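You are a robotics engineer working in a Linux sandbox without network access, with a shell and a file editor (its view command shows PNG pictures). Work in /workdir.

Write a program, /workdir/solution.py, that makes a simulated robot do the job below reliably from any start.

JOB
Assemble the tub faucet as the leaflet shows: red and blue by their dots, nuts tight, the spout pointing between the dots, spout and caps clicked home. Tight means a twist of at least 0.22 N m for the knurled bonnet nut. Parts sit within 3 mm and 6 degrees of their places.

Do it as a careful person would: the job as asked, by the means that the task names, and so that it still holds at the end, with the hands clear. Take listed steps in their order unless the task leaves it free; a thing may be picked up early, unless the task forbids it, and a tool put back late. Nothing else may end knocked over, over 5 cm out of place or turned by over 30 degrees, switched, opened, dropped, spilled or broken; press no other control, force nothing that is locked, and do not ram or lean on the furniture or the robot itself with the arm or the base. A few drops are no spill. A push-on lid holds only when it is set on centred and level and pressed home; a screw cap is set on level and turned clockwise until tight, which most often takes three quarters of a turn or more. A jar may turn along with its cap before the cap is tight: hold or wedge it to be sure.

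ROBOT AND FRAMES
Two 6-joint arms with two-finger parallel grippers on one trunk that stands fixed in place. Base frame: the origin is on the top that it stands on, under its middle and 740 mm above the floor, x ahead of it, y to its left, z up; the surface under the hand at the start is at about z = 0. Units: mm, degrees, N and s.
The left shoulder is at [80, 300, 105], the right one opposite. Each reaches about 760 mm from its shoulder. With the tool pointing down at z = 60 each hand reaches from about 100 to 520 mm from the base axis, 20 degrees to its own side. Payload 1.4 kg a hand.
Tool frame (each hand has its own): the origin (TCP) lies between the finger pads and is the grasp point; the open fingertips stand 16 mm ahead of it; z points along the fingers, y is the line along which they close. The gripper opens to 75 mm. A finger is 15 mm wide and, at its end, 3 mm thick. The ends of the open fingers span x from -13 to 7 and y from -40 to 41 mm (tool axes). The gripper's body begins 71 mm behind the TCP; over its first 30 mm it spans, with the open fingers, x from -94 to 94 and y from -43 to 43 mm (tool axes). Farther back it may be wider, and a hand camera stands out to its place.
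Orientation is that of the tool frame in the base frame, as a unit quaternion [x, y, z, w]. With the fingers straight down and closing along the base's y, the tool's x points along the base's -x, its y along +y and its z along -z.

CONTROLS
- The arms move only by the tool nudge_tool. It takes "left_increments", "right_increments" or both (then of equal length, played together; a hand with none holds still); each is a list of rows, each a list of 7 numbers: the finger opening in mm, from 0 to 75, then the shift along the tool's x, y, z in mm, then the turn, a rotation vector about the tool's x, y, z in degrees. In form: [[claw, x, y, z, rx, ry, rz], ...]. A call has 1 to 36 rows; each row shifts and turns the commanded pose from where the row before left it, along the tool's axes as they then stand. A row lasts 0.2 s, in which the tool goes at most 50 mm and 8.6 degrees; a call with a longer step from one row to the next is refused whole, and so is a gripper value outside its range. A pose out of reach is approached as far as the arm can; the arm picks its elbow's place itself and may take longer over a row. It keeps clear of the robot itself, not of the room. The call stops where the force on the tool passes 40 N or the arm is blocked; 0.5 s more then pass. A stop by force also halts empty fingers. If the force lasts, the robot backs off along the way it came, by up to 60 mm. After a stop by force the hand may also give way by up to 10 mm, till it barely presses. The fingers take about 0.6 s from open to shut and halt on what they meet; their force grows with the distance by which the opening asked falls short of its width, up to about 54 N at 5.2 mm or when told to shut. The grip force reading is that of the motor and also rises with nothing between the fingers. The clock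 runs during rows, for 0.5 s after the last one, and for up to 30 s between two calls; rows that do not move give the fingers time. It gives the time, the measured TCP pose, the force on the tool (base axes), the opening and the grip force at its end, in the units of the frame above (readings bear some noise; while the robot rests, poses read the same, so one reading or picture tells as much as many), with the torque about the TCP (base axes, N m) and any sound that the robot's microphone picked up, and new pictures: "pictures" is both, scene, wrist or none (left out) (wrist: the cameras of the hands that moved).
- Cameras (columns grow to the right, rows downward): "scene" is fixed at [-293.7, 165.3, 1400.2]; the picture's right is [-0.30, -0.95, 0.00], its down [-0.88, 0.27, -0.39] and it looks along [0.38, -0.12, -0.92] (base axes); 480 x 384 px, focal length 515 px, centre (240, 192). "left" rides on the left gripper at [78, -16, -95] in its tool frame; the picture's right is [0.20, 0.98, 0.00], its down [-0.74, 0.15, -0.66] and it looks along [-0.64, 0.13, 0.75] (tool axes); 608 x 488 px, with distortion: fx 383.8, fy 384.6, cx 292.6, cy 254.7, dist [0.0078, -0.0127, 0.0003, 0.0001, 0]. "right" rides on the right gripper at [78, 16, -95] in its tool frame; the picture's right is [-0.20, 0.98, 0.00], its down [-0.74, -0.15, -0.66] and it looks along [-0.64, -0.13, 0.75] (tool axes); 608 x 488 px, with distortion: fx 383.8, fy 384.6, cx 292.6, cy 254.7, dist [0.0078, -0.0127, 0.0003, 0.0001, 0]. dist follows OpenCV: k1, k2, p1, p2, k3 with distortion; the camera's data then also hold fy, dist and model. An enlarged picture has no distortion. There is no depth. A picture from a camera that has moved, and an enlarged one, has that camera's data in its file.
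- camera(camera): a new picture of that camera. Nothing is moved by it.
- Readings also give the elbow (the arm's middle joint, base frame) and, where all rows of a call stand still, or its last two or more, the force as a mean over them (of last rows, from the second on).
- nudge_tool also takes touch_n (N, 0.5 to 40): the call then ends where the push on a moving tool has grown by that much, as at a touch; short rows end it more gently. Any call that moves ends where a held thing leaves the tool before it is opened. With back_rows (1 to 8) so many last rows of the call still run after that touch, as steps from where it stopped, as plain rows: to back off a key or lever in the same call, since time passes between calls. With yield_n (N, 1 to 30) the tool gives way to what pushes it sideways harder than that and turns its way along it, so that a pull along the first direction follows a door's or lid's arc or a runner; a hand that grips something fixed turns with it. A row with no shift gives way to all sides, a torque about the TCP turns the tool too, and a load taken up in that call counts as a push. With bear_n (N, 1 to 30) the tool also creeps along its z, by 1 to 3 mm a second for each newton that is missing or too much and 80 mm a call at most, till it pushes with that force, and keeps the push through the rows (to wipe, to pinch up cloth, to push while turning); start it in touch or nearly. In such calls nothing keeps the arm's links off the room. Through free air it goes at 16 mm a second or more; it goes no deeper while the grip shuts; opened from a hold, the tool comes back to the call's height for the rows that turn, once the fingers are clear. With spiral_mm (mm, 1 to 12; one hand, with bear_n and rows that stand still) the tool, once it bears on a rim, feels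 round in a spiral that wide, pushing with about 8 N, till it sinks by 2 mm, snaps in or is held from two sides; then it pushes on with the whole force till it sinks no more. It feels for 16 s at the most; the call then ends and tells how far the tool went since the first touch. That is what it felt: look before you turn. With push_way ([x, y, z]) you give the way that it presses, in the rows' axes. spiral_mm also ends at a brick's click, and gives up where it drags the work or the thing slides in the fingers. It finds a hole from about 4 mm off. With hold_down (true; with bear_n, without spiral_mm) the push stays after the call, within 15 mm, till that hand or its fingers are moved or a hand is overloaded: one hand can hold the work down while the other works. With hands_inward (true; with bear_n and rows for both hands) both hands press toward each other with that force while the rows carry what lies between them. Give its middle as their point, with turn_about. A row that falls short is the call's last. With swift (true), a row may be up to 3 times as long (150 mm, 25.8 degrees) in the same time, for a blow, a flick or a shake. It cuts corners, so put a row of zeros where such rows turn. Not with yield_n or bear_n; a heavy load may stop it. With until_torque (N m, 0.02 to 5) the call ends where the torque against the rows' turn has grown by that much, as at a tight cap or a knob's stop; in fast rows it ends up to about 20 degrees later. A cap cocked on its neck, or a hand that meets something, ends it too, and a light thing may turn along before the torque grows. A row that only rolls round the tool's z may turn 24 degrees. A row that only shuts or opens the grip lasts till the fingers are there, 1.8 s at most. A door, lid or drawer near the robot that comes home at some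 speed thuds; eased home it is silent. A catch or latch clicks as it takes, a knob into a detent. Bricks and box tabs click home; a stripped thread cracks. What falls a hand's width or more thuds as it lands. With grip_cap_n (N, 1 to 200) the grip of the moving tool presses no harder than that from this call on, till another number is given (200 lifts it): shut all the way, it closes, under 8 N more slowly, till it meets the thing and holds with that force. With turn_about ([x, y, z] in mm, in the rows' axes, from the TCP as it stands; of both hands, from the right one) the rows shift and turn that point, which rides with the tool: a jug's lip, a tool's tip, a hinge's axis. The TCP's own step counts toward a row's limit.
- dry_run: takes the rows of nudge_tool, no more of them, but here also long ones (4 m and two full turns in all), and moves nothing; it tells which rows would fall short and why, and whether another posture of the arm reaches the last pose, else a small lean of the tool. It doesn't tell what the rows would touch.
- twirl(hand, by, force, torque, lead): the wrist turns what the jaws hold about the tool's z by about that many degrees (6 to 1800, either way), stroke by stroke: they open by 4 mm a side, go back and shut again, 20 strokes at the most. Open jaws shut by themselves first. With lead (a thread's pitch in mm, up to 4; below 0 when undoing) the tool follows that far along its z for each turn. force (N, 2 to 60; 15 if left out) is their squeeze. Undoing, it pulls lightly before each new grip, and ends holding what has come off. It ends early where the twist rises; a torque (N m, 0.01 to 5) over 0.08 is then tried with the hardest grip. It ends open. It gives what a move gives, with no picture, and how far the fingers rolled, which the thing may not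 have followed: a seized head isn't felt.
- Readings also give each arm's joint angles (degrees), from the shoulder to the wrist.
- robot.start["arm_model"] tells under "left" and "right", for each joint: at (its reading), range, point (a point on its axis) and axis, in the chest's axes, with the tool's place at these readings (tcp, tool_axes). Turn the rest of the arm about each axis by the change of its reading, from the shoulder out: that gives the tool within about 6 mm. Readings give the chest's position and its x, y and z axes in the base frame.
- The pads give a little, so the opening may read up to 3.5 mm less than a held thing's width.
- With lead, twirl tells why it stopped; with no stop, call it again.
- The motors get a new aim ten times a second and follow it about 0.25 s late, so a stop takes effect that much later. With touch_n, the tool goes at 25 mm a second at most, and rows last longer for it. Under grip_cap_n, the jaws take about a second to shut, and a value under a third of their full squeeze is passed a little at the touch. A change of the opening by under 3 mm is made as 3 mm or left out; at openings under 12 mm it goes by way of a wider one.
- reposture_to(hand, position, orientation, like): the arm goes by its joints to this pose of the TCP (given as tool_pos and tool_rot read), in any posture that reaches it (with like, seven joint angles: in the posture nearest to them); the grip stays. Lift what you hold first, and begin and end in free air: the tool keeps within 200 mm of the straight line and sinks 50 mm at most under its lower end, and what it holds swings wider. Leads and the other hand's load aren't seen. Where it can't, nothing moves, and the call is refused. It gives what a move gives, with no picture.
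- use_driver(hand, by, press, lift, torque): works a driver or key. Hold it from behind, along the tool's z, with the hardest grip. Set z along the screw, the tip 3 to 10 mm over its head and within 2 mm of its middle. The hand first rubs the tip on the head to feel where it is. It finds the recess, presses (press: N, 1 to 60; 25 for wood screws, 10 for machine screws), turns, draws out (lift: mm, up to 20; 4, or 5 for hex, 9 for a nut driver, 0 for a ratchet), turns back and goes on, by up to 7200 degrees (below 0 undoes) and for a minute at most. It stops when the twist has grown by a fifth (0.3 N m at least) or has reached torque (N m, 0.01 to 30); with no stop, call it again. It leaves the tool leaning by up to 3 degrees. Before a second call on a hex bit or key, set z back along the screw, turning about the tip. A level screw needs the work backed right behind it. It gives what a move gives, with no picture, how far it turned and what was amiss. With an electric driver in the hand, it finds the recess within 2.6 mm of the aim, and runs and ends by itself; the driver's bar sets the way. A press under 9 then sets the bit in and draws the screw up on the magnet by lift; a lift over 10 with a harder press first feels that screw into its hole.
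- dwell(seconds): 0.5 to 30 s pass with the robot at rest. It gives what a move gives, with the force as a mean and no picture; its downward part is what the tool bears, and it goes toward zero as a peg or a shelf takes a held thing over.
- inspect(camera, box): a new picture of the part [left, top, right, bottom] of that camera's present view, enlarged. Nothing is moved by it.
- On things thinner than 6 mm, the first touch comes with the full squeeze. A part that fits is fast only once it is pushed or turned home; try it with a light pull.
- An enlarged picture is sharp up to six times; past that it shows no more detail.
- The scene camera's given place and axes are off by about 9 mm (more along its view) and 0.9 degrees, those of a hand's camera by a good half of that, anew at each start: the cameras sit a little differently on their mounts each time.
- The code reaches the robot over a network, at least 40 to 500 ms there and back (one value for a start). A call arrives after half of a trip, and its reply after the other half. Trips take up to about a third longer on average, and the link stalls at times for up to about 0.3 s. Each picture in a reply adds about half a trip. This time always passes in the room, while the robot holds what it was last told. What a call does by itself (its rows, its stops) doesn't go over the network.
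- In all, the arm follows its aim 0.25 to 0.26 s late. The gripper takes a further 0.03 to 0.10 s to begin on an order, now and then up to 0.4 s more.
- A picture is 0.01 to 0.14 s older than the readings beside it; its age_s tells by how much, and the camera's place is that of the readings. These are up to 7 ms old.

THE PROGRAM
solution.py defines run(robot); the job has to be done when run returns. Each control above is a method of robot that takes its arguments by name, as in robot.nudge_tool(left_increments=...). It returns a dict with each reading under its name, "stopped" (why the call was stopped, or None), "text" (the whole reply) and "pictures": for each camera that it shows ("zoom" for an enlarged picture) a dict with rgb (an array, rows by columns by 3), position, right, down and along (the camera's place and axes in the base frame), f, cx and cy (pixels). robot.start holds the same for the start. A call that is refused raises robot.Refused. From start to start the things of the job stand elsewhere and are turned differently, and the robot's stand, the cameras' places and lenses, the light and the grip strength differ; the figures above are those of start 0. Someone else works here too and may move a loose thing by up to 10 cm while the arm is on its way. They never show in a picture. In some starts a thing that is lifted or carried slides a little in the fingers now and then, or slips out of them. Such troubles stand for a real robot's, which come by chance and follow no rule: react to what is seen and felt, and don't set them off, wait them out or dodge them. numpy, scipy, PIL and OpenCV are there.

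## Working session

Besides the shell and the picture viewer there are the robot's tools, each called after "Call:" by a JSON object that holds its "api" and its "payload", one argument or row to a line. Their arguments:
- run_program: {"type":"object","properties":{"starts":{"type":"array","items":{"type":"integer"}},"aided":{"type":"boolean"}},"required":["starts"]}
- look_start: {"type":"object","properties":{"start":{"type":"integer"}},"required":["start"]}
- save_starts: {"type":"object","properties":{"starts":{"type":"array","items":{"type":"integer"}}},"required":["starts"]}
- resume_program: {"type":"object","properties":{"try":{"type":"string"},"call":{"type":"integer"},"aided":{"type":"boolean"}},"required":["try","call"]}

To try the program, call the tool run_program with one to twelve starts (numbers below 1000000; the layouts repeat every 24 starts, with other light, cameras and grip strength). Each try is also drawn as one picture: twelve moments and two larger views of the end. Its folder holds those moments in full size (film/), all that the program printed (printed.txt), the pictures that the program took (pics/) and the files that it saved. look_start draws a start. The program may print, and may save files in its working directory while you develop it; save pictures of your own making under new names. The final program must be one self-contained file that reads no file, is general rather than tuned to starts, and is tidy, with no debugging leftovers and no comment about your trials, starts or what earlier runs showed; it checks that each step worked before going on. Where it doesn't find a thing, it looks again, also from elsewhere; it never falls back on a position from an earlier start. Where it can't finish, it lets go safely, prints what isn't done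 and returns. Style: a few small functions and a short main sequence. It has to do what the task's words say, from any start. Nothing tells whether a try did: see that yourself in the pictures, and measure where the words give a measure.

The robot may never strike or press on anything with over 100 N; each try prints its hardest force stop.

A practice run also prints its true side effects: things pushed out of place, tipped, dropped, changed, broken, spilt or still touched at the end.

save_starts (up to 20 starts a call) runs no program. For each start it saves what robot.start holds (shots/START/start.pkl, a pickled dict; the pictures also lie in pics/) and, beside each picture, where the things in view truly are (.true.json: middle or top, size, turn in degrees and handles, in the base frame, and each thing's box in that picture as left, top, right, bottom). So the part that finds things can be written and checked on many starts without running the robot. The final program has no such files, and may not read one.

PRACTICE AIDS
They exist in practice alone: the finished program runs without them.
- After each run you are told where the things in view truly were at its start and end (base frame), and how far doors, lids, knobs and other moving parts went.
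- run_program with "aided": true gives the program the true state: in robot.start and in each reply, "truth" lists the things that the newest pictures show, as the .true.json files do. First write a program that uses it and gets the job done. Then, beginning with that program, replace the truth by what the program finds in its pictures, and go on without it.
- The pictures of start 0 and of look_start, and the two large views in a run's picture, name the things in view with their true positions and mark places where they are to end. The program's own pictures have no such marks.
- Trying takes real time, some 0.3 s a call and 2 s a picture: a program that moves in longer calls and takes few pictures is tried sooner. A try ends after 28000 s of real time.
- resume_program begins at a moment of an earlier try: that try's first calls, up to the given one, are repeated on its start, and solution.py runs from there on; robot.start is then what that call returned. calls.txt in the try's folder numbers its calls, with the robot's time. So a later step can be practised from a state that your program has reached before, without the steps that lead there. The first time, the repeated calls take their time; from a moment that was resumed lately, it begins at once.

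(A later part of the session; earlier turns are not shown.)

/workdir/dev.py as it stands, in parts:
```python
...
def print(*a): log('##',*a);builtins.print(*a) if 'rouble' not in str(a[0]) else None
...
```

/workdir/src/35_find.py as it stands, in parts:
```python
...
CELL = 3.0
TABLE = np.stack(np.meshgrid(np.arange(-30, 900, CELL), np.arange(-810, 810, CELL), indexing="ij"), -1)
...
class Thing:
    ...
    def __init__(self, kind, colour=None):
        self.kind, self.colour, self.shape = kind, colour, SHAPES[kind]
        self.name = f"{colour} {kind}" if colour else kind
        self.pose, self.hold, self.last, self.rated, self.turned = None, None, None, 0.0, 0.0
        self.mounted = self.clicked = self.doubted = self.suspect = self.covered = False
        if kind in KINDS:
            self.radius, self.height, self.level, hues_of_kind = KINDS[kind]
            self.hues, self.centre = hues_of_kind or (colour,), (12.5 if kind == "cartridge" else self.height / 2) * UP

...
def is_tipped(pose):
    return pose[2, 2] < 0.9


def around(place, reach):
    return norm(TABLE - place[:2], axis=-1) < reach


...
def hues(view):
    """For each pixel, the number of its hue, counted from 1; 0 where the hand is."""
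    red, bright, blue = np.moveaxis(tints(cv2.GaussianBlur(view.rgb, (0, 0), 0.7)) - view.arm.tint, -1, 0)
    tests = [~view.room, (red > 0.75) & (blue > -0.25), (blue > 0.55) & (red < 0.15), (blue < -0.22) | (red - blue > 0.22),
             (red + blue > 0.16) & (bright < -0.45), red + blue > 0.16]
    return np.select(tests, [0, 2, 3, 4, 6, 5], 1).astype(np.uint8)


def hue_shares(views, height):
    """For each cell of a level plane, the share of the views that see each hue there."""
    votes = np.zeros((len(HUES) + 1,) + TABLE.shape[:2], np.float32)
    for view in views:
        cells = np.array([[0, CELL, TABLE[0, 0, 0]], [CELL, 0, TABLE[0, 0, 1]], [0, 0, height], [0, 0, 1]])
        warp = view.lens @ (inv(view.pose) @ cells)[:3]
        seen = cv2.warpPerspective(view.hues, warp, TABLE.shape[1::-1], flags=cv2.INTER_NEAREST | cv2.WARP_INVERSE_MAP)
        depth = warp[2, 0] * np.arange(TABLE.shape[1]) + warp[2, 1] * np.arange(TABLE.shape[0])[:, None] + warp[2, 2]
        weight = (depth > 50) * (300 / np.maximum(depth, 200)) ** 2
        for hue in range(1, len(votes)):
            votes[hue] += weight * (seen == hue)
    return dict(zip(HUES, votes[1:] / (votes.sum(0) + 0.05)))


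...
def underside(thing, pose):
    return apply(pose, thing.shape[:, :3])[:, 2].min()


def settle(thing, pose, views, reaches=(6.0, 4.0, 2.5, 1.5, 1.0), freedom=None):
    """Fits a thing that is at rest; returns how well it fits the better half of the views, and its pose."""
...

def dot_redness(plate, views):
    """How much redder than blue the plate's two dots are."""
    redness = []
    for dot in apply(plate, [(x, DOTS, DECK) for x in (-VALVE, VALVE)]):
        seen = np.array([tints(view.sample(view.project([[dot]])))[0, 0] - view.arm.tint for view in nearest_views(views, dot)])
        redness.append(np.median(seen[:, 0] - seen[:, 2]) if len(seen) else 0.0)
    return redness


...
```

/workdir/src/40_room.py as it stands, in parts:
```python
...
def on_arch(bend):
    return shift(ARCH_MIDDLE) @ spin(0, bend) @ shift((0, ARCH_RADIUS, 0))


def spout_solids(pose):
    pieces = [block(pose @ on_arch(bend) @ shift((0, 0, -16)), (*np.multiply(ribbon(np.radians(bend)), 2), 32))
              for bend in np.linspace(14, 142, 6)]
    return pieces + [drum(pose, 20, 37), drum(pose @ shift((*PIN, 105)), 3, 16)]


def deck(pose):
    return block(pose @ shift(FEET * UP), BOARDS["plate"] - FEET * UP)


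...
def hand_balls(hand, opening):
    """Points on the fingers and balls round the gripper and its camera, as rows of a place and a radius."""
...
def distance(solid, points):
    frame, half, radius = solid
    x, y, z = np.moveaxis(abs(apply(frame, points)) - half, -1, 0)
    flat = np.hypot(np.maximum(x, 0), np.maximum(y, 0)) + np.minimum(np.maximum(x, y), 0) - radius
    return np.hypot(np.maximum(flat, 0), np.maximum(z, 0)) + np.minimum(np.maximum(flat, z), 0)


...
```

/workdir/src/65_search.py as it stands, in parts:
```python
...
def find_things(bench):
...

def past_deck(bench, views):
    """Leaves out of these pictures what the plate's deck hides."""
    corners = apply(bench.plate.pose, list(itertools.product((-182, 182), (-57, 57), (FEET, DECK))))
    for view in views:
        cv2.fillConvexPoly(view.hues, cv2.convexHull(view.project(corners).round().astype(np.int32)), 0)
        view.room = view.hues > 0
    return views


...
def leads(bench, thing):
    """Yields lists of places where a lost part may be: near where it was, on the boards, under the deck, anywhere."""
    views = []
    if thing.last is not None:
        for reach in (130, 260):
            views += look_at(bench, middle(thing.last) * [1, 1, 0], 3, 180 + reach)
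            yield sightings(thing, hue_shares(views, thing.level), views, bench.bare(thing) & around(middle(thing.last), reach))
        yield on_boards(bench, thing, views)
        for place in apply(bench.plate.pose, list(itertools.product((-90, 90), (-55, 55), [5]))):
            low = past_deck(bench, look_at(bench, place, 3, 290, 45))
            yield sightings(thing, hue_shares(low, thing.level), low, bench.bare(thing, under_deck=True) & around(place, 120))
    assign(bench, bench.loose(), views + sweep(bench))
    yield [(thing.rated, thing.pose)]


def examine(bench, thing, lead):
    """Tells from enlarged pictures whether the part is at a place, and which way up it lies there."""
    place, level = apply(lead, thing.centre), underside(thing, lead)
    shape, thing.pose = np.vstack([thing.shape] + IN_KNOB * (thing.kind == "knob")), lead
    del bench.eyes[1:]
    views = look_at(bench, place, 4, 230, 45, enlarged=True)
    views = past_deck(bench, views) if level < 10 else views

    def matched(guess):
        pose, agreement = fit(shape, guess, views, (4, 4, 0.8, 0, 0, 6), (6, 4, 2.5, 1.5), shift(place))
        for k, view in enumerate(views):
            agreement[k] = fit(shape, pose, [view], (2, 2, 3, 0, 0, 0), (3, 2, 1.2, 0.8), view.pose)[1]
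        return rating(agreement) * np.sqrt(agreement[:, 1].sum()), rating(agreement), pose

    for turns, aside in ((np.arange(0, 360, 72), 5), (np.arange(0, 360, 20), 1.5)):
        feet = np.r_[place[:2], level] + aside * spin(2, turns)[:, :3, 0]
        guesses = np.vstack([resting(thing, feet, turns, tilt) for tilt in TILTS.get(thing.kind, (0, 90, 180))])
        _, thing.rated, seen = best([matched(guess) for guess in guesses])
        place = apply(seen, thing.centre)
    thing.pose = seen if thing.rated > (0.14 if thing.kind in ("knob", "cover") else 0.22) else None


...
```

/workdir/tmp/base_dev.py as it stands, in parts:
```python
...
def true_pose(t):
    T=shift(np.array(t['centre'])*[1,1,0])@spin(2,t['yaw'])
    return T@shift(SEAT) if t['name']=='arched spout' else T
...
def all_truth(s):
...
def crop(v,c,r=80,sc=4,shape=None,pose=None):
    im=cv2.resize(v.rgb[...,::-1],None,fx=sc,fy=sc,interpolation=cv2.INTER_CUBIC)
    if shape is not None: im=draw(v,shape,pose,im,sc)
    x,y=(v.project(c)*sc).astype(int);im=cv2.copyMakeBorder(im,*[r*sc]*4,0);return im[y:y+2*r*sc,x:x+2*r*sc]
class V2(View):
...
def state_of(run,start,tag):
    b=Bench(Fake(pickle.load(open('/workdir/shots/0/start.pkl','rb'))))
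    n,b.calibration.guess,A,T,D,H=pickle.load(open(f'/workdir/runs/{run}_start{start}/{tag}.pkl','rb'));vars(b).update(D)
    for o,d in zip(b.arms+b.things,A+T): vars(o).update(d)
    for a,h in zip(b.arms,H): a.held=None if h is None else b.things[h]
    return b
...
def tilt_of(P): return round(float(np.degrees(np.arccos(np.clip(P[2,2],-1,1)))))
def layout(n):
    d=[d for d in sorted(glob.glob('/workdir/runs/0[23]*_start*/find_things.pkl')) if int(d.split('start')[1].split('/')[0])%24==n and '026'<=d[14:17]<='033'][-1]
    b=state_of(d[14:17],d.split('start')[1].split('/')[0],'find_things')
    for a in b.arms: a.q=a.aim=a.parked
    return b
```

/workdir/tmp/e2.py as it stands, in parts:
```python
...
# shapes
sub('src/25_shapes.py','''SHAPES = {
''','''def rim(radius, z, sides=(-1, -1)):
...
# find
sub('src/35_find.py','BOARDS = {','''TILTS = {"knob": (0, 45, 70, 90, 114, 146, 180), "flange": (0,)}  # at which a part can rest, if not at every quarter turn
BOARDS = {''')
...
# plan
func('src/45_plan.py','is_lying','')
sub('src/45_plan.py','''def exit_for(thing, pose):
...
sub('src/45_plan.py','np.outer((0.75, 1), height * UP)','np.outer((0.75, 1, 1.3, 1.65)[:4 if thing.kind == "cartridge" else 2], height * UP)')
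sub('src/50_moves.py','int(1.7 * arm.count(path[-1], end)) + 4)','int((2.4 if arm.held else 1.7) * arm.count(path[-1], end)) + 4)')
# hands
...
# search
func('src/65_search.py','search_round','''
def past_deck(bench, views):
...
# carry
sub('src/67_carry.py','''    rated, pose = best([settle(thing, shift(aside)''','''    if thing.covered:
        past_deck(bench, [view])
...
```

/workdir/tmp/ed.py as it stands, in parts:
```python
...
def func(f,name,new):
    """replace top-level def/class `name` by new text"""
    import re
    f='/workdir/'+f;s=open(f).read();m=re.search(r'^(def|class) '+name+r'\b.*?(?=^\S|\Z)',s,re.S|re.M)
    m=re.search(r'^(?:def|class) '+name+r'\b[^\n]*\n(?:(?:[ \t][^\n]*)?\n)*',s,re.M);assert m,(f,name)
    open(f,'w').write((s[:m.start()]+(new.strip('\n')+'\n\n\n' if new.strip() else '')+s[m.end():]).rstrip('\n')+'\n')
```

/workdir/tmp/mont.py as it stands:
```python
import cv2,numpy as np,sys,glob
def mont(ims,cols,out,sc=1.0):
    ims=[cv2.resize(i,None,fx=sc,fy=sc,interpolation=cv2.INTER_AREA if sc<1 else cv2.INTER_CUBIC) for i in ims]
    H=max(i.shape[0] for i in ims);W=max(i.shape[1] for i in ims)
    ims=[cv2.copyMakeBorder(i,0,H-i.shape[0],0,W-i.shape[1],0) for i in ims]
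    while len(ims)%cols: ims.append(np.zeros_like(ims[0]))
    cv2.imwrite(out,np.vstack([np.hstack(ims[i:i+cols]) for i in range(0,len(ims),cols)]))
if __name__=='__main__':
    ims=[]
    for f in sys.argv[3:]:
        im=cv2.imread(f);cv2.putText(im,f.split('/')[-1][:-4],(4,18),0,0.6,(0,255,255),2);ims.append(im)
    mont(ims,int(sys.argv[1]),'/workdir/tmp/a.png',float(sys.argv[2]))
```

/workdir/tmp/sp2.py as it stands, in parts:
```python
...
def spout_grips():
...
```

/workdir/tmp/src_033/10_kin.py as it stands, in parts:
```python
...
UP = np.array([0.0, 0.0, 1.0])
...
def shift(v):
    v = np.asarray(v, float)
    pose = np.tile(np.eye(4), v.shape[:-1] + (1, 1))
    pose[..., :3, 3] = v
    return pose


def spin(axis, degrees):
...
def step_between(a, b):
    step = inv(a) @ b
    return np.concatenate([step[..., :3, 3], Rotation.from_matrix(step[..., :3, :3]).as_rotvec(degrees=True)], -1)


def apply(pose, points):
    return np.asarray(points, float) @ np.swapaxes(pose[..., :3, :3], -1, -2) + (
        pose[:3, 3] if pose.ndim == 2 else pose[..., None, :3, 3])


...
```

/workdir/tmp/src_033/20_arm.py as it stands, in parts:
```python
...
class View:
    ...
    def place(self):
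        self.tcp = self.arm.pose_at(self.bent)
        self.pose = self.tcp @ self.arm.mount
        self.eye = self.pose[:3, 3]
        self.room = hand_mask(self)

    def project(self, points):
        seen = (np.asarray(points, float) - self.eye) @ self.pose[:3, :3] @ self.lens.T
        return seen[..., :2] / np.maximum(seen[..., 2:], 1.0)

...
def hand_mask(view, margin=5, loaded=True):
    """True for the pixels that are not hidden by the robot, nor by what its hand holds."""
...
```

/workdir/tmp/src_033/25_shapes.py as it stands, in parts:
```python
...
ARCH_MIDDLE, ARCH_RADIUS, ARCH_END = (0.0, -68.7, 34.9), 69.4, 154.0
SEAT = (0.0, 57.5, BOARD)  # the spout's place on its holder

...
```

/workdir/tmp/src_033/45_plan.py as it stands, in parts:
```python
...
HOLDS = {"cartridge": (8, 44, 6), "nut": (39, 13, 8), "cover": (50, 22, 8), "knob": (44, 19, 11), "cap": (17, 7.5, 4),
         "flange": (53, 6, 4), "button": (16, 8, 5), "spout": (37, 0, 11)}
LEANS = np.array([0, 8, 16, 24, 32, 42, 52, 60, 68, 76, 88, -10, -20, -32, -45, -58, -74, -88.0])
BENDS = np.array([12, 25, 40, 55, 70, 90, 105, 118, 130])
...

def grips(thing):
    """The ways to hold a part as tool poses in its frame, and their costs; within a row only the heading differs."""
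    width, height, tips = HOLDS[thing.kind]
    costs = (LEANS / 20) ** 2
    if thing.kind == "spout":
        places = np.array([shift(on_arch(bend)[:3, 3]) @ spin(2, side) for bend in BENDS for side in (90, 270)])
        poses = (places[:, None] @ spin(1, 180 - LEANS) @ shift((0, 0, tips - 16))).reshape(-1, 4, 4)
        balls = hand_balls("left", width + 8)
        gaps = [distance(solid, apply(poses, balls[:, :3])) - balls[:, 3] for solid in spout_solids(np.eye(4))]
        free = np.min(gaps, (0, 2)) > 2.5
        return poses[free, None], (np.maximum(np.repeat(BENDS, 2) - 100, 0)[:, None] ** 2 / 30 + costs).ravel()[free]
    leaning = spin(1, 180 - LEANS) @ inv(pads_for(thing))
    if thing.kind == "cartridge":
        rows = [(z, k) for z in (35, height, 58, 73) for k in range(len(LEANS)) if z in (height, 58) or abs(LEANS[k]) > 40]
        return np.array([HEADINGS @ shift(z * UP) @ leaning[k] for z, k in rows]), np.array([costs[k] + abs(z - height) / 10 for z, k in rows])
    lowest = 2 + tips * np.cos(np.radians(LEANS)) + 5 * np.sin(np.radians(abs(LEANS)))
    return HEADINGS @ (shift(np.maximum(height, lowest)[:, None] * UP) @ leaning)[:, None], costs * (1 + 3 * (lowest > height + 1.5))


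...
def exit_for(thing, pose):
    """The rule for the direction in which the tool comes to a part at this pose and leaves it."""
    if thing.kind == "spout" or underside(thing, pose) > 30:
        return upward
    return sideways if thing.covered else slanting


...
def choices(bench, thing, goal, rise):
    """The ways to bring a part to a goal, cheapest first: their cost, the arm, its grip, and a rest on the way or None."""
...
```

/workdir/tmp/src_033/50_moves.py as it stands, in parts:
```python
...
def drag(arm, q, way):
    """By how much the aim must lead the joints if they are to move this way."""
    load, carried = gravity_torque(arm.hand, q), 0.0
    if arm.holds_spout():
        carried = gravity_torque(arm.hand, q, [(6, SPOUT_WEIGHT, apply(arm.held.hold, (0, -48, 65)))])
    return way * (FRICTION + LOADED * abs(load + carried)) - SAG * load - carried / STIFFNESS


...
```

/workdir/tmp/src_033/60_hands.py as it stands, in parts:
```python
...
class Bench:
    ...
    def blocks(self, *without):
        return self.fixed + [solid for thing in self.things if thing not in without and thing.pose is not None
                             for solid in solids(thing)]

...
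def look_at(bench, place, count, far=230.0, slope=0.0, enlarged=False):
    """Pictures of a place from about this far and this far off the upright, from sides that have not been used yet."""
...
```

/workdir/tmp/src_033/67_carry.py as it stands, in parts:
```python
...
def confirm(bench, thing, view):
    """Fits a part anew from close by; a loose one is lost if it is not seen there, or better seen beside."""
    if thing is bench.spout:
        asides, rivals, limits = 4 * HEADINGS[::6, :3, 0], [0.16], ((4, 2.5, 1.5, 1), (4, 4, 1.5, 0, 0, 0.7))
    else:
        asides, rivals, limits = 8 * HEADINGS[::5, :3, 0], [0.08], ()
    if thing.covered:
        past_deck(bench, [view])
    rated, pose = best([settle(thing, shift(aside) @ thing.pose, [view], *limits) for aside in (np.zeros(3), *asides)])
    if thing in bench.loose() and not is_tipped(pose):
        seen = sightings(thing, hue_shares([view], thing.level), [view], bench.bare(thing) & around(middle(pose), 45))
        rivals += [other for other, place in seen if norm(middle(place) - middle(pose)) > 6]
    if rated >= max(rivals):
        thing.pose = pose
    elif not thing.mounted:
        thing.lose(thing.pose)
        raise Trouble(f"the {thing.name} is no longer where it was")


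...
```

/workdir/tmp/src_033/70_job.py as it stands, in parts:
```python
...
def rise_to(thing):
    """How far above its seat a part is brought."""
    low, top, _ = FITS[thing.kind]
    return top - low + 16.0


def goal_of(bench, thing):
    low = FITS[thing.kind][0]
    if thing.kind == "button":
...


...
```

View /workdir/tmp/a.png

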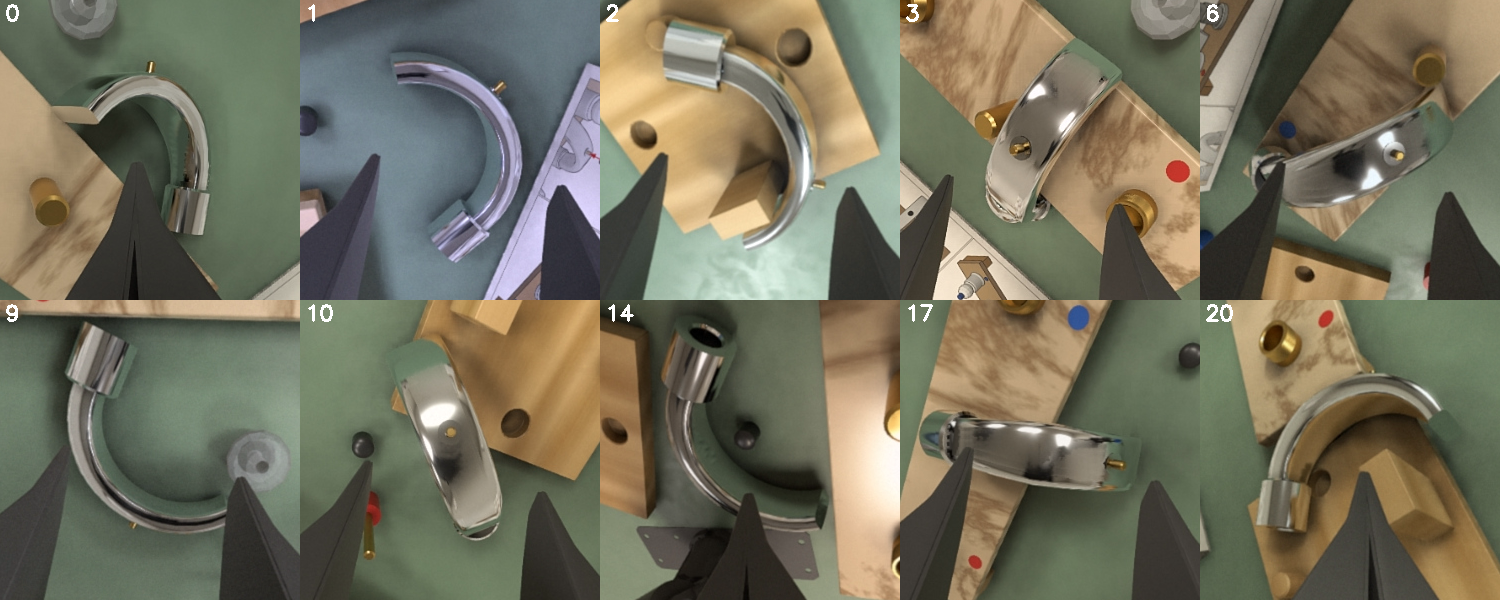

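```bash
cd /workdir && cat > tmp/e.py <<'E'
import sys;sys.path.insert(0,'/workdir/tmp');from ed import *
sub('src/45_plan.py','''def grips(thing):''','''def spout_grips(spout):
    """Grips across the width of the spout's arch and, for one that has fallen, across its thickness and its socket."""
    width, _, tips = HOLDS["spout"]
    places = [(shift(on_arch(bend)[:3, 3]) @ spin(2, 90), max(bend - 100, 0) ** 2 / 30) for bend in BENDS]
    places += [(place, 0) for place in (shift(24 * UP), *on_arch(BENDS[:5])) if spout.fallen]
    poses = np.array([place @ spin(2, side) @ spin(1, 180 - LEANS) @ shift((tips - 16) * UP) for place, _ in places for side in (0, 180)])
    costs = np.repeat([cost for _, cost in places], 2)[:, None] + (LEANS / (60 if spout.fallen else 20)) ** 2
    balls = hand_balls("left", width + 8)
    gaps = [distance(solid, apply(poses, balls[:, :3])) - balls[:, 3] for solid in spout_solids(np.eye(4))]
    free = np.min(gaps, (0, 3)) > 2.4
    return poses[free][:, None], costs[free]


def grips(thing):''')
s=open('/workdir/src/45_plan.py').read();a=s.index('    width, height, tips = HOLDS[thing.kind]\n    costs');b=s.index('    leaning = spin(1, 180 - LEANS) @ inv')
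s=s[:a]+'''    if thing.kind == "spout":
        return spout_grips(thing)
    (_, height, tips), costs = HOLDS[thing.kind], (LEANS / 20) ** 2
'''+s[b:];open('/workdir/src/45_plan.py','w').write(s)
sub('src/45_plan.py','''    if thing.kind == "spout":
        taking[''','''    if thing.kind == "spout" and not thing.fallen:
        taking[''')
sub('src/35_find.py','self.suspect = self.covered = False','self.suspect = self.covered = self.fallen = False')
sub('src/45_plan.py','''    if thing.kind == "spout" or underside(thing, pose) > 30:''','''    if thing.kind == "spout" and not is_tipped(pose) or underside(thing, pose) > 30:''')
E
python3 tmp/e.py; cat > tmp/g7.py <<'E'
exec(open('/workdir/tmp/base_dev.py').read())
rng=np.random.default_rng(int(sys.argv[1]));t0=time.time();n=0
while n<float(sys.argv[2]):
    s=rng.integers(24);b=layout(s);k=11
    for t in b.parts[:k]: t.pose=goal_of(b,t);t.mounted=True
    th=b.parts[k];goal=goal_of(b,th);th.fallen=True
    u=rng.uniform();place=(u*th.pose+(1-u)*goal)[:3,3]*[1,1,0]+np.r_[rng.normal(size=2)*70,20];h=rng.uniform(0,360);P=shift(place)@spin(2,h)@spin(1,90)@spin(2,rng.choice([0,180]))@shift((0,57,-60))
    if min(distance(so,apply(P,th.shape[::7,:3])).min() for so in b.blocks(th))<2: continue
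    th.pose=P;n+=1;t0=time.time()
    C=choices(b,th,goal,rise_to(th))
    print(s,place[:2].round(),round(h),C and (round(C[0][0]),C[0][1].hand,C[0][2][:3,3].round(),180-tilt_of(P@C[0][2]),180-tilt_of(C[0][2]),C[0][3] is not None),round(time.time()-t0),flush=True)
E
(python3 tmp/g7.py 0 15 > tmp/o0.txt 2>&1 & python3 tmp/g7.py 1 15 > tmp/o1.txt 2>&1; wait); cat tmp/o0.txt tmp/o1.txt | sed 's/array//; s/  */ /g'
```

```text
15 [400. 169.] 337 (10, 'left', ([ 5., -45., 100.]), 2, 89, True) 2
9 [336. 356.] 129 (9, 'left', ([-4., -7., 67.]), 32, 61, True) 2
16 [439. 391.] 141 (12, 'left', ([ 4., -7., 67.]), 45, 50, True) 2
9 [313. 244.] 121 (10, 'left', ([ 4., 0., 28.]), 45, 45, True) 2
13 [407. 357.] 19 (26, 'left', ([ -5., -45., 100.]), 2, 89, True) 1
22 [326. 235.] 4 (17, 'left', ([ -5., -30., 92.]), 14, 82, True) 2
10 [389. 288.] 111 (11, 'left', ([-4., 0., 28.]), 45, 45, True) 2
13 [415. 397.] 292 (19, 'left', ([ 5., -6., 65.]), 14, 77, True) 1
15 [432. 263.] 329 (12, 'left', ([ -4., -48., 101.]), 45, 76, True) 2
8 [492. 381.] 31 [] 1
9 [581. 514.] 153 (17, 'left', ([ 4., -7., 67.]), 45, 50, True) 2
14 [228. 235.] 127 (18, 'left', ([ 4., 0., 27.]), 32, 58, True) 2
8 [404. 163.] 280 (14, 'left', ([ 5., -6., 65.]), 14, 77, True) 1
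17 [327. 46.] 244 (20, 'right', ([-5., -6., 65.]), 16, 76, True) 2
9 [249. -33.] 47 (9, 'right', ([ 5., -0., 25.]), 14, 76, True) 2
0 [406. 205.] 346 (10, 'left', ([ 5., -0., 25.]), 14, 76, True) 2
13 [369. 426.] 295 (18, 'left', ([ 4., 0., 28.]), 45, 45, True) 1
13 [466. 450.] 182 (13, 'left', ([-4., 0., 28.]), 45, 45, True) 1
3 [185. 125.] 80 (13, 'left', ([ -5., -30., 92.]), 14, 82, True) 2
4 [408. 218.] 90 (12, 'left', ([ 4., -17., 82.]), 32, 66, True) 2
10 [485. 312.] 207 (9, 'left', ([ 4., 0., 28.]), 45, 45, True) 2
11 [323. 149.] 76 (9, 'left', ([ 4., 0., 27.]), 32, 58, True) 3
3 [472. -95.] 188 (39, 'right', ([ 5., -30., 93.]), 16, 81, True) 2
11 [291. 216.] 185 (23, 'left', ([-4., -7., 67.]), 32, 61, True) 2
19 [479. 267.] 49 (10, 'left', ([ 4., -31., 93.]), 32, 72, True) 2
21 [162. 184.] 92 (44, 'left', ([ -5., -46., 101.]), 14, 85, True) 2
9 [357. 323.] 37 (13, 'left', ([ 5., -6., 65.]), 14, 77, True) 2
0 [368. 249.] 267 (11, 'right', ([-4., -7., 67.]), 45, 50, True) 2
7 [183. 215.] 122 [] 2
11 [360. 125.] 237 (10, 'left', ([ 5., -0., 25.]), 14, 76, True) 2
```

```bash
cd /workdir && grep -h "on_post" runs/0{27,28,29,30,33}_*/log.txt | awk '{print $2}' | sort -n | tr '\n' ' '; cat > tmp/e.py <<'E'
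import sys;sys.path.insert(0,'/workdir/tmp');from ed import *
sub('src/35_find.py','''def dot_redness(''','''def jiggled(poses, count, reach, dice):
    """Variations of poses of the spout: shifted by about this many millimetres and turned by as many degrees."""
    steps = shift(reach * dice.normal(size=(count, 3)))
    steps[:, :3, :3] = Rotation.from_rotvec(reach * dice.normal(size=(count, 3)), degrees=True).as_matrix()
    return poses[..., None, :, :] @ shift(SPOUT_CENTRE) @ steps @ shift(-SPOUT_CENTRE)


def chrome_poses(views, allowed, count=30):
    """Poses in which the spout would fill a part of the room that looks like chrome from all sides."""
    levels, dice = np.arange(0, 186, 2 * CELL), np.random.default_rng(0)
    chrome = np.stack([(shares["grey"] + shares["dark"]) ** 2 * allowed for z in levels for shares in [hue_shares(views, z)]], -1)
    chrome = ndimage.gaussian_filter(chrome, (1.5, 1.5, 0.8))
    chrome = np.pad(chrome - ndimage.grey_opening(chrome, (23, 23, 1)), 1)
    chrome[..., :3] = -1
    cell, corner = CELL * np.array([1, 1, 2]), np.r_[TABLE[0, 0], 0]
    spine = np.vstack([np.outer((8, 22), UP), on_arch(np.linspace(0, ARCH_END - 4, 13))[:, :3, 3]])

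    def filled(poses):
        cells = np.clip(((apply(poses, spine) - corner) / cell + 1.5).astype(int), 0, np.array(chrome.shape) - 1)
        return chrome[tuple(np.moveaxis(cells, -1, 0))].mean(-1)

    poses = shift(corner + cell * (dice.choice(np.argwhere(chrome >= 0.5 * chrome.max()), 60000) - 1))
    poses[:, :3, :3] = Rotation.from_quat(dice.normal(size=(len(poses), 4))).as_matrix()
    poses = poses @ shift(-spine[7])
    for kept, reach in ((600, 10), (600, 7), (600, 5), (400, 3), (400, 2)):
        poses = jiggled(poses[np.argsort(-filled(poses))[:kept]], 80, reach, dice)
        poses = poses[np.arange(kept), filled(poses).argmax(1)]
    chosen = []
    for pose in poses[np.argsort(-filled(poses))]:
        if all(norm(apply(pose - other, spine), axis=1).mean() > 14 for other in chosen):
            chosen.append(pose)
    return chosen[:count]


def settle_fallen(spout, guesses, views):
    """Fits a spout that may lie in any way; its arch also fits when slid along itself or end for end, so that is tried too."""
    def fitted(poses):
        return sorted([settle(spout, pose, views, (11, 8, 6, 4, 2.5, 1.5, 1), [8] * 6) for pose in poses], key=lambda found: -found[0])

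    slides = shift(ARCH_MIDDLE) @ spin(0, 62 + np.arange(-30, 31, 10))[:, None] @ spin(1, [0, 180]) @ spin(0, -62) @ inv(shift(ARCH_MIDDLE))
    return fitted([pose @ slide for _, pose in fitted(guesses)[:2] for slide in slides.reshape(-1, 4, 4)])[0]


def dot_redness(''')
sub('src/25_shapes.py','''SEAT = (0.0''','''SPOUT_CENTRE = np.array([0.0, -48, 65])
SEAT = (0.0''')
sub('src/50_moves.py','apply(arm.held.hold, (0, -48, 65))','apply(arm.held.hold, SPOUT_CENTRE)')
E
python3 tmp/e.py; cat > tmp/h1.py <<'E'
exec(open('/workdir/tmp/base_dev.py').read())
for s in map(int,sys.argv[1:]):
    F=sorted(glob.glob(f'/workdir/runs/034_start{s}/views/*fall*'));V=[V2(f) for f in F];t=[t for t in V[0].truth if t['name']=='arched spout'][0];b=state_of('034',s,'dropped');th=b.spout;t0=time.time()
    for v in V: v.room=hand_mask(v);v.hues=hues(v)
    G=chrome_poses(V[:5],b.table&around(apply(th.last,SPOUT_CENTRE),280));t1=time.time()
    err=lambda P:(norm(apply(P,(0,-57.5,60))-t['centre']).round().item(),tilt_of(P)-t['tilt'])
    r,P=settle_fallen(th,G,V[:5]);t2=time.time();r2,P2=settle_fallen(th,[P],V[2:])
    print(s,norm((apply(th.last,SPOUT_CENTRE)-t['centre'])[:2]).round(),[err(g) for g in G[:4]],round(r,2),err(P),round(r2,2),err(P2),round(t1-t0,1),round(t2-t1,1),flush=True)
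E
(python3 tmp/h1.py 0 1 2 3 6 > tmp/o0.txt 2>&1 & python3 tmp/h1.py 9 10 14 17 20 > tmp/o1.txt 2>&1; wait); cat tmp/o0.txt tmp/o1.txt
```

```text
0.07 0.08 0.08 0.09 0.09 0.09 0.1 0.1 0.11 0.12 0.12 0.19 0.2 0.23 0.23 0.23 0.28 0.31 0.35 0.36 0.37 0.39 0.39 0.39 0.4 0.44 0.44 0.44 0.45 0.48 0 34.0 [(260.0, -48), (249.0, -58), (259.0, -47), (245.0, -55)] 0.23 (232.0, 19) 0.17 (228.0, 17) 1.4 7.5
1 51.0 [(183.0, 33), (160.0, 53), (179.0, 56), (154.0, 40)] 0.22 (210.0, 51) 0.17 (209.0, 15) 1.3 6.9
2 154.0 [(226.0, 44), (221.0, 44), (211.0, -59), (212.0, -24)] 0.09 (186.0, -59) 0.11 (196.0, -17) 1.1 6.6
3 13.0 [(206.0, 107), (201.0, 124), (214.0, 140), (210.0, 125)] 0.3 (234.0, 134) 0.23 (219.0, 99) 1.4 7.3
6 30.0 [(173.0, 113), (180.0, 117), (186.0, 104), (33.0, 120)] 0.21 (35.0, 116) 0.18 (31.0, 118) 1.2 7.3
9 52.0 [(213.0, -38), (205.0, 9), (214.0, -2), (208.0, -25)] 0.15 (259.0, -47) 0.16 (246.0, -44) 1.4 7.0
10 86.0 [(260.0, 109), (307.0, 73), (257.0, 106), (307.0, 77)] 0.29 (266.0, 96) 0.28 (273.0, 111) 1.3 7.5
14 44.0 [(298.0, 29), (296.0, -5), (297.0, -4), (300.0, 41)] 0.29 (304.0, 29) 0.18 (312.0, 39) 1.1 6.3
17 41.0 [(230.0, 46), (233.0, 39), (231.0, 54), (229.0, 25)] 0.21 (282.0, 57) 0.34 (296.0, 61) 1.2 7.0
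20 48.0 [(197.0, -34), (203.0, 16), (199.0, -38), (200.0, -8)] 0.21 (6.0, -19) 0.27 (2.0, -9) 1.3 6.8
```

```bash
cd /workdir && cat > tmp/h2.py <<'E'
exec(open('/workdir/tmp/base_dev.py').read())
ims=[];im2=[];pal=np.array([(0,0,0),(0,120,0),(0,0,255),(255,0,0),(0,150,220),(220,220,220),(120,120,120)],np.uint8)
for s in (0,1,2,3,6,9,10,14,17,20):
    F=sorted(glob.glob(f'/workdir/runs/034_start{s}/views/*fall*'));v=V2(F[1]);t=[t for t in v.truth if t['name']=='arched spout'][0]
    ims.append(crop(v,np.array(t['centre']),150,1).copy());v.rgb=pal[v.hues][...,::-1].copy();im2.append(crop(v,np.array(t['centre']),150,1).copy())
cv2.imwrite('/workdir/tmp/a.png',cv2.resize(np.vstack([np.hstack(x) for x in (ims[:5],im2[:5],ims[5:],im2[5:])]),None,fx=.8,fy=.8,interpolation=cv2.INTER_AREA))
E
python3 tmp/h2.py
```

```text
(no output)
```

View /workdir/tmp/a.png

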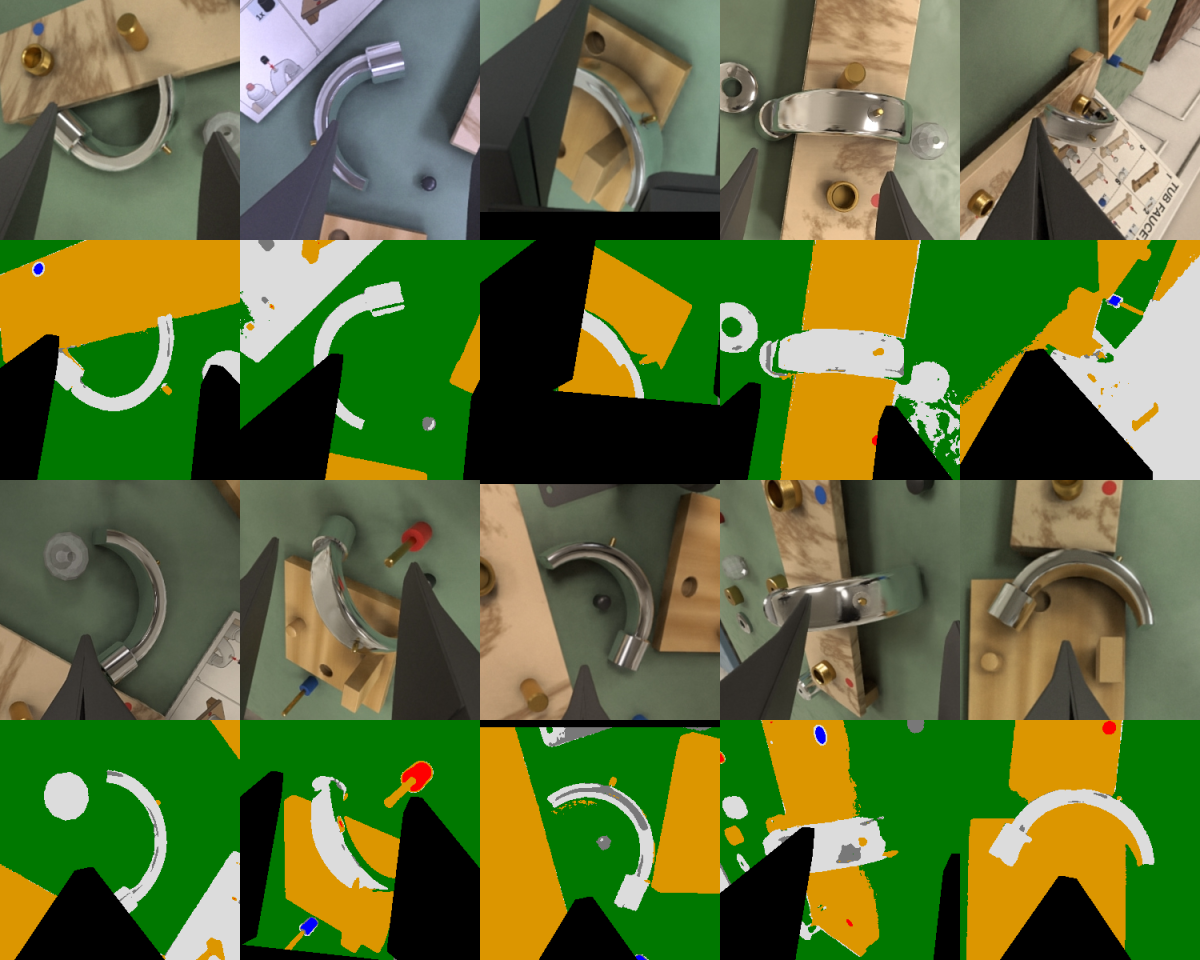

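```bash
cd /workdir && cat > tmp/e.py <<'E'
import sys;sys.path.insert(0,'/workdir/tmp');from ed import *
sub('src/35_find.py','def hue_shares(views, height):','def hue_shares(views, height, unseen=0.05):')
sub('src/35_find.py','(votes.sum(0) + 0.05)','(votes.sum(0) + unseen)')
sub('src/35_find.py','[hue_shares(views, z)]]','[hue_shares(views, z, 1.0)]]')
sub('src/35_find.py','''        cells = np.clip(((apply(poses, spine) - corner) / cell + 1.5).astype(int), 0, np.array(chrome.shape) - 1)
''','''        tops = apply(poses, spine) + (6 + 10 * abs(poses[..., 2:3, :1])) * UP
        cells = np.clip(((tops - corner) / cell + 1.5).astype(int), 0, np.array(chrome.shape) - 1)
''')
sub('src/35_find.py','chrome[..., :3] = -1','chrome[..., :3] = -0.3')
func('src/65_search.py','past_deck','''
def leave_out(views, blocks, margin=2.0):
    """Leaves out of these pictures the pixels that look at one of the blocks."""
    for view in views:
        rays = view.rays(np.indices(view.room.shape[::-1]).T[::4, ::4])
        for frame, half, radius in blocks:
            faces = np.outer((-1, 1), half + (radius, radius, 0) + margin) - apply(frame, view.eye)
            depths = faces[:, None, None] / (rays @ frame[:3, :3].T + 1e-9)
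            hit = depths.max(0).min(-1) > np.maximum(depths.min(0).max(-1), 0)
            view.hues[cv2.resize(np.uint8(hit), view.room.shape[::-1]) > 0] = 0
        view.room = view.hues > 0
    return views
''')
sub('src/65_search.py','past_deck(bench, look_at(bench, place, 3, 290, 45))','leave_out(look_at(bench, place, 3, 290, 45), [deck(bench.plate.pose)])')
sub('src/65_search.py','past_deck(bench, views) if','leave_out(views, [deck(bench.plate.pose)]) if')
sub('src/67_carry.py','past_deck(bench, [view])','leave_out([view], [deck(bench.plate.pose)])')
sub('tmp/h1.py','    G=chrome','    leave_out(V,b.blocks(b.plate,b.holder),6)\n    G=chrome')
E
python3 tmp/e.py; (python3 tmp/h1.py 0 1 2 3 6 > tmp/o0.txt 2>&1 & python3 tmp/h1.py 9 10 14 17 20 > tmp/o1.txt 2>&1; wait); cat tmp/o0.txt tmp/o1.txt
```

```text
0 34.0 [(9.0, -7), (8.0, 12), (3.0, -13), (17.0, 17)] 0.31 (1.0, -6) 0.31 (2.0, 0) 1.4 7.2
1 51.0 [(174.0, -19), (175.0, -33), (177.0, -11), (172.0, -31)] 0.25 (165.0, -20) 0.17 (163.0, -16) 1.4 6.2
2 154.0 [(25.0, -30), (14.0, -20), (25.0, -20), (15.0, -15)] 0.31 (12.0, -10) 0.24 (7.0, -5) 1.4 6.6
3 13.0 [(66.0, 52), (42.0, 121), (45.0, 65), (57.0, 105)] 0.36 (3.0, -5) 0.33 (1.0, 0) 1.4 7.0
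6 30.0 [(192.0, 119), (199.0, 114), (198.0, 122), (204.0, 102)] 0.16 (172.0, 35) 0.12 (171.0, 46) 1.6 6.7
9 52.0 [(6.0, -1), (5.0, 4), (3.0, 4), (6.0, -8)] 0.36 (14.0, 7) 0.33 (3.0, 2) 1.4 6.9
10 86.0 [(14.0, 14), (12.0, 1), (14.0, 18), (21.0, 5)] 0.31 (5.0, 2) 0.34 (2.0, 0) 1.4 7.1
14 44.0 [(7.0, 8), (3.0, 4), (1.0, -2), (6.0, 4)] 0.32 (3.0, 7) 0.33 (2.0, 2) 1.2 6.9
17 41.0 [(35.0, -18), (28.0, -28), (24.0, -34), (34.0, -37)] 0.3 (5.0, -1) 0.33 (2.0, -1) 1.3 7.1
20 48.0 [(6.0, -4), (2.0, 4), (13.0, 0), (7.0, -12)] 0.31 (2.0, 4) 0.27 (2.0, 5) 1.5 7.4
```

```bash
cd /workdir && cat > tmp/h2.py <<'E'
exec(open('/workdir/tmp/base_dev.py').read())
rows=[];pal=np.array([(0,0,0),(0,120,0),(0,0,255),(255,0,0),(0,150,220),(220,220,220),(120,120,120)],np.uint8)
for s in (1,6):
    F=sorted(glob.glob(f'/workdir/runs/034_start{s}/views/*fall*'));V=[V2(f) for f in F][:5];b=state_of('034',s,'dropped');th=b.spout
    for v in V: v.room=hand_mask(v);v.hues=hues(v)
    leave_out(V,b.blocks(b.plate,b.holder),6);G=chrome_poses(V,b.table&around(apply(th.last,SPOUT_CENTRE),280))
    rows.append(np.hstack([v.rgb[...,::-1] for v in V]));ims=[]
    for v in V:
        im=pal[v.hues].copy()
        for p in v.project(apply(G[0],th.shape[::40,:3])): cv2.circle(im,tuple(p.astype(int)),3,(255,0,255),-1)
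        ims.append(im)
    rows.append(np.hstack(ims))
cv2.imwrite('/workdir/tmp/a.png',cv2.resize(np.vstack(rows),None,fx=.45,fy=.45,interpolation=cv2.INTER_AREA))
E
python3 tmp/h2.py
```

```text
(no output)
```

View /workdir/tmp/a.png

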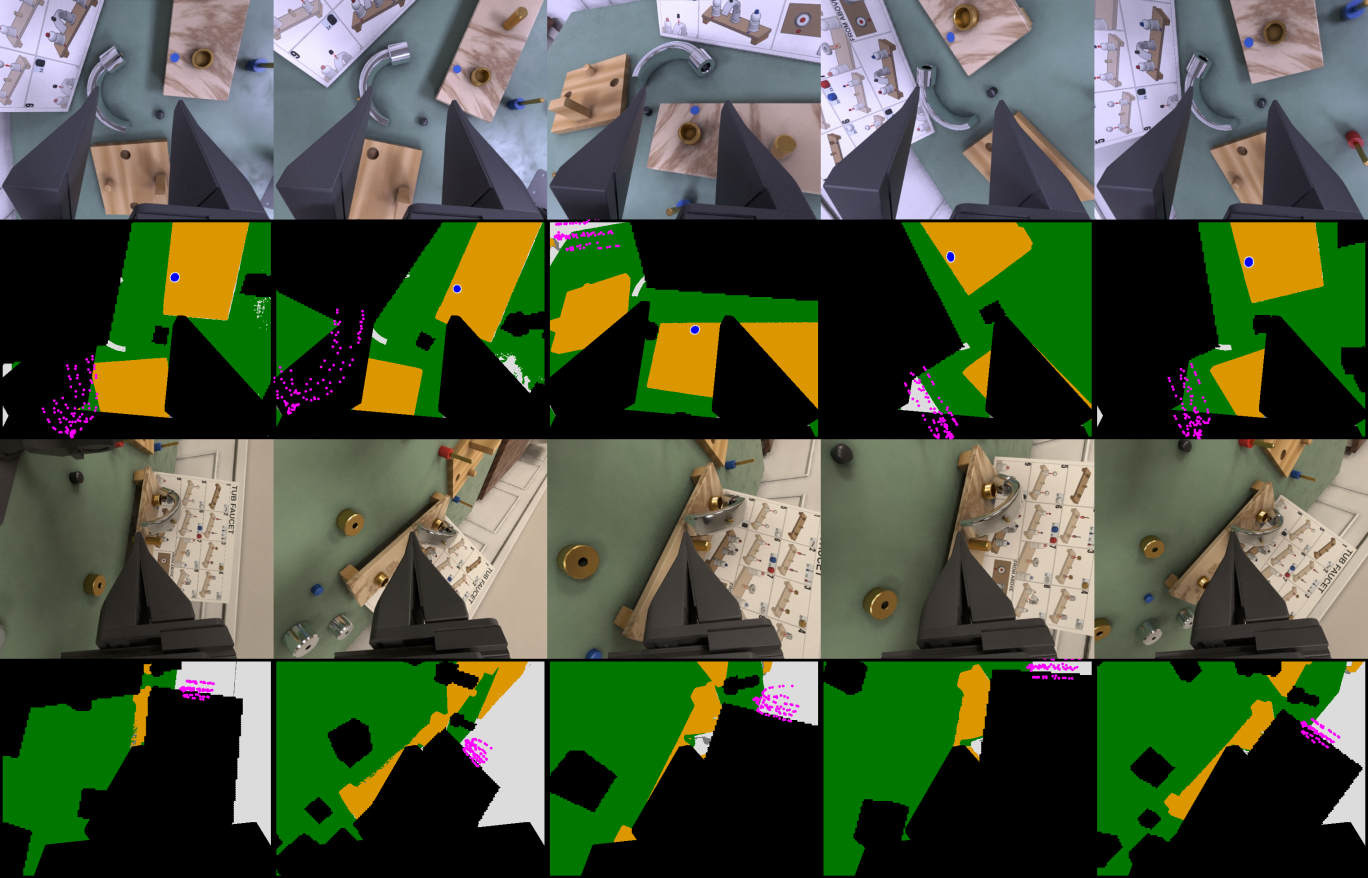

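```bash
cd /workdir && cat > tmp/h3.py <<'E'
exec(open('/workdir/tmp/base_dev.py').read())
for d in sorted(glob.glob('/workdir/runs/03[0-4]_start*/find_things.pkl')):
    run,s=d[14:17],int(d.split('start')[1].split('/')[0]);b=state_of(run,s,'find_things');t=[t for t in all_truth(s%24) if t['name']=='leaflet'][0]
    F=inv(b.fixed[-1][0])@shift((0,-30,-155));e=step_between(true_pose(t)@shift((0,-97,0))@spin(0,-30),F)
    print(run,s,len(b.fixed),e.round().astype(int),int(b.fixed[-1][1][0]*2),end=' | ')
print(t)
b=state_of('034',1,'dropped');v=V2(sorted(glob.glob('/workdir/runs/034_start1/views/*fall*'))[2]);ims=[]
for s,k in((1,2),(6,0)):
    b=state_of('034',s,'dropped');v=V2(sorted(glob.glob(f'/workdir/runs/034_start{s}/views/*fall*'))[k]);im=v.rgb[...,::-1].copy();fr,h,_=b.fixed[-1]
    P=v.project(apply(inv(fr),h*np.array([(-1,-1,-1),(1,-1,-1),(1,-1,1),(-1,-1,1)]))).astype(np.int32);cv2.polylines(im,[P],True,(0,0,255),2);ims.append(im)
cv2.imwrite('/workdir/tmp/a.png',np.hstack(ims))
E
python3 tmp/h3.py | sed 's/  */ /g'
```

```text
030 39 7 [-2 -2 -1 -1 0 0] 449 | 030 40 7 [ 2 -2 -1 0 0 0] 446 | 030 41 7 [-1 -3 -2 0 0 0] 447 | 030 42 7 [ 0 -3 -2 0 0 0] 448 | 030 43 7 [0 0 0 0 0 0] 443 | 030 44 7 [-21 0 0 0 0 1] 488 | 030 45 7 [33 0 0 0 0 0] 511 | 030 46 7 [-2 -4 -2 1 0 -1] 448 | 030 80 7 [38 -1 -1 1 0 0] 521 | 031 11 7 [-2 0 0 0 0 0] 449 | 031 13 7 [46 0 0 0 0 0] 536 | 031 20 7 [-9 1 0 0 0 1] 464 | 031 3 7 [-3 -1 -1 0 0 0] 437 | 031 7 7 [ 1 -1 0 0 0 0] 446 | 032 11 7 [-2 -2 -1 0 0 0] 447 | 032 12 7 [-2 -1 -1 0 0 0] 441 | 032 13 7 [35 -2 -1 -1 0 0] 519 | 032 20 7 [-12 1 1 0 0 1] 470 | 032 3 7 [-2 -1 -1 0 0 0] 449 | 032 7 7 [ 1 -1 -1 0 0 -1] 443 | 033 48 7 [ 2 -2 -1 0 0 0] 445 | 033 49 7 [ 0 -1 -1 0 0 0] 442 | 033 50 7 [-3 0 0 0 0 0] 442 | 033 51 7 [-11 -2 -1 0 0 1]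 453 | 033 52 7 [-2 -2 -1 0 0 0] 449 | 033 53 7 [-1 -2 -1 0 0 0] 445 | 033 54 7 [ 1 -1 0 0 0 0] 445 | 033 55 7 [12 -1 -1 0 0 0] 463 | 033 57 7 [ 0 -1 -1 0 0 -1] 441 | 033 58 7 [ 4 -2 -1 0 0 0] 444 | 034 0 7 [ 0 -2 -1 0 0 0] 452 | 034 1 7 [ 2 -2 -1 0 0 0] 445 | 034 10 7 [40 -2 -1 0 0 0] 521 | 034 14 7 [-1 -3 -2 0 0 0] 449 | 034 17 7 [-3 -4 -2 0 0 0] 446 | 034 2 7 [16 1 1 0 0 -1] 481 | 034 20 7 [-4 1 1 0 0 1] 452 | 034 3 7 [-10 -1 -1 0 0 0] 448 | 034 6 7 [ 4 -2 -1 0 0 0] 448 | 034 9 7 [ 0 -1 -1 0 0 -1] 444 | {'name': 'leaflet', 'centre': [596.0, 117.0, 133.0], 'size': [420.0, 193.0, 265.0], 'yaw': -91.0, 'tilt': 0, 'foot_top_z': [0.0, 265.0], 'box': [-27, 202, 321, 512]}
```

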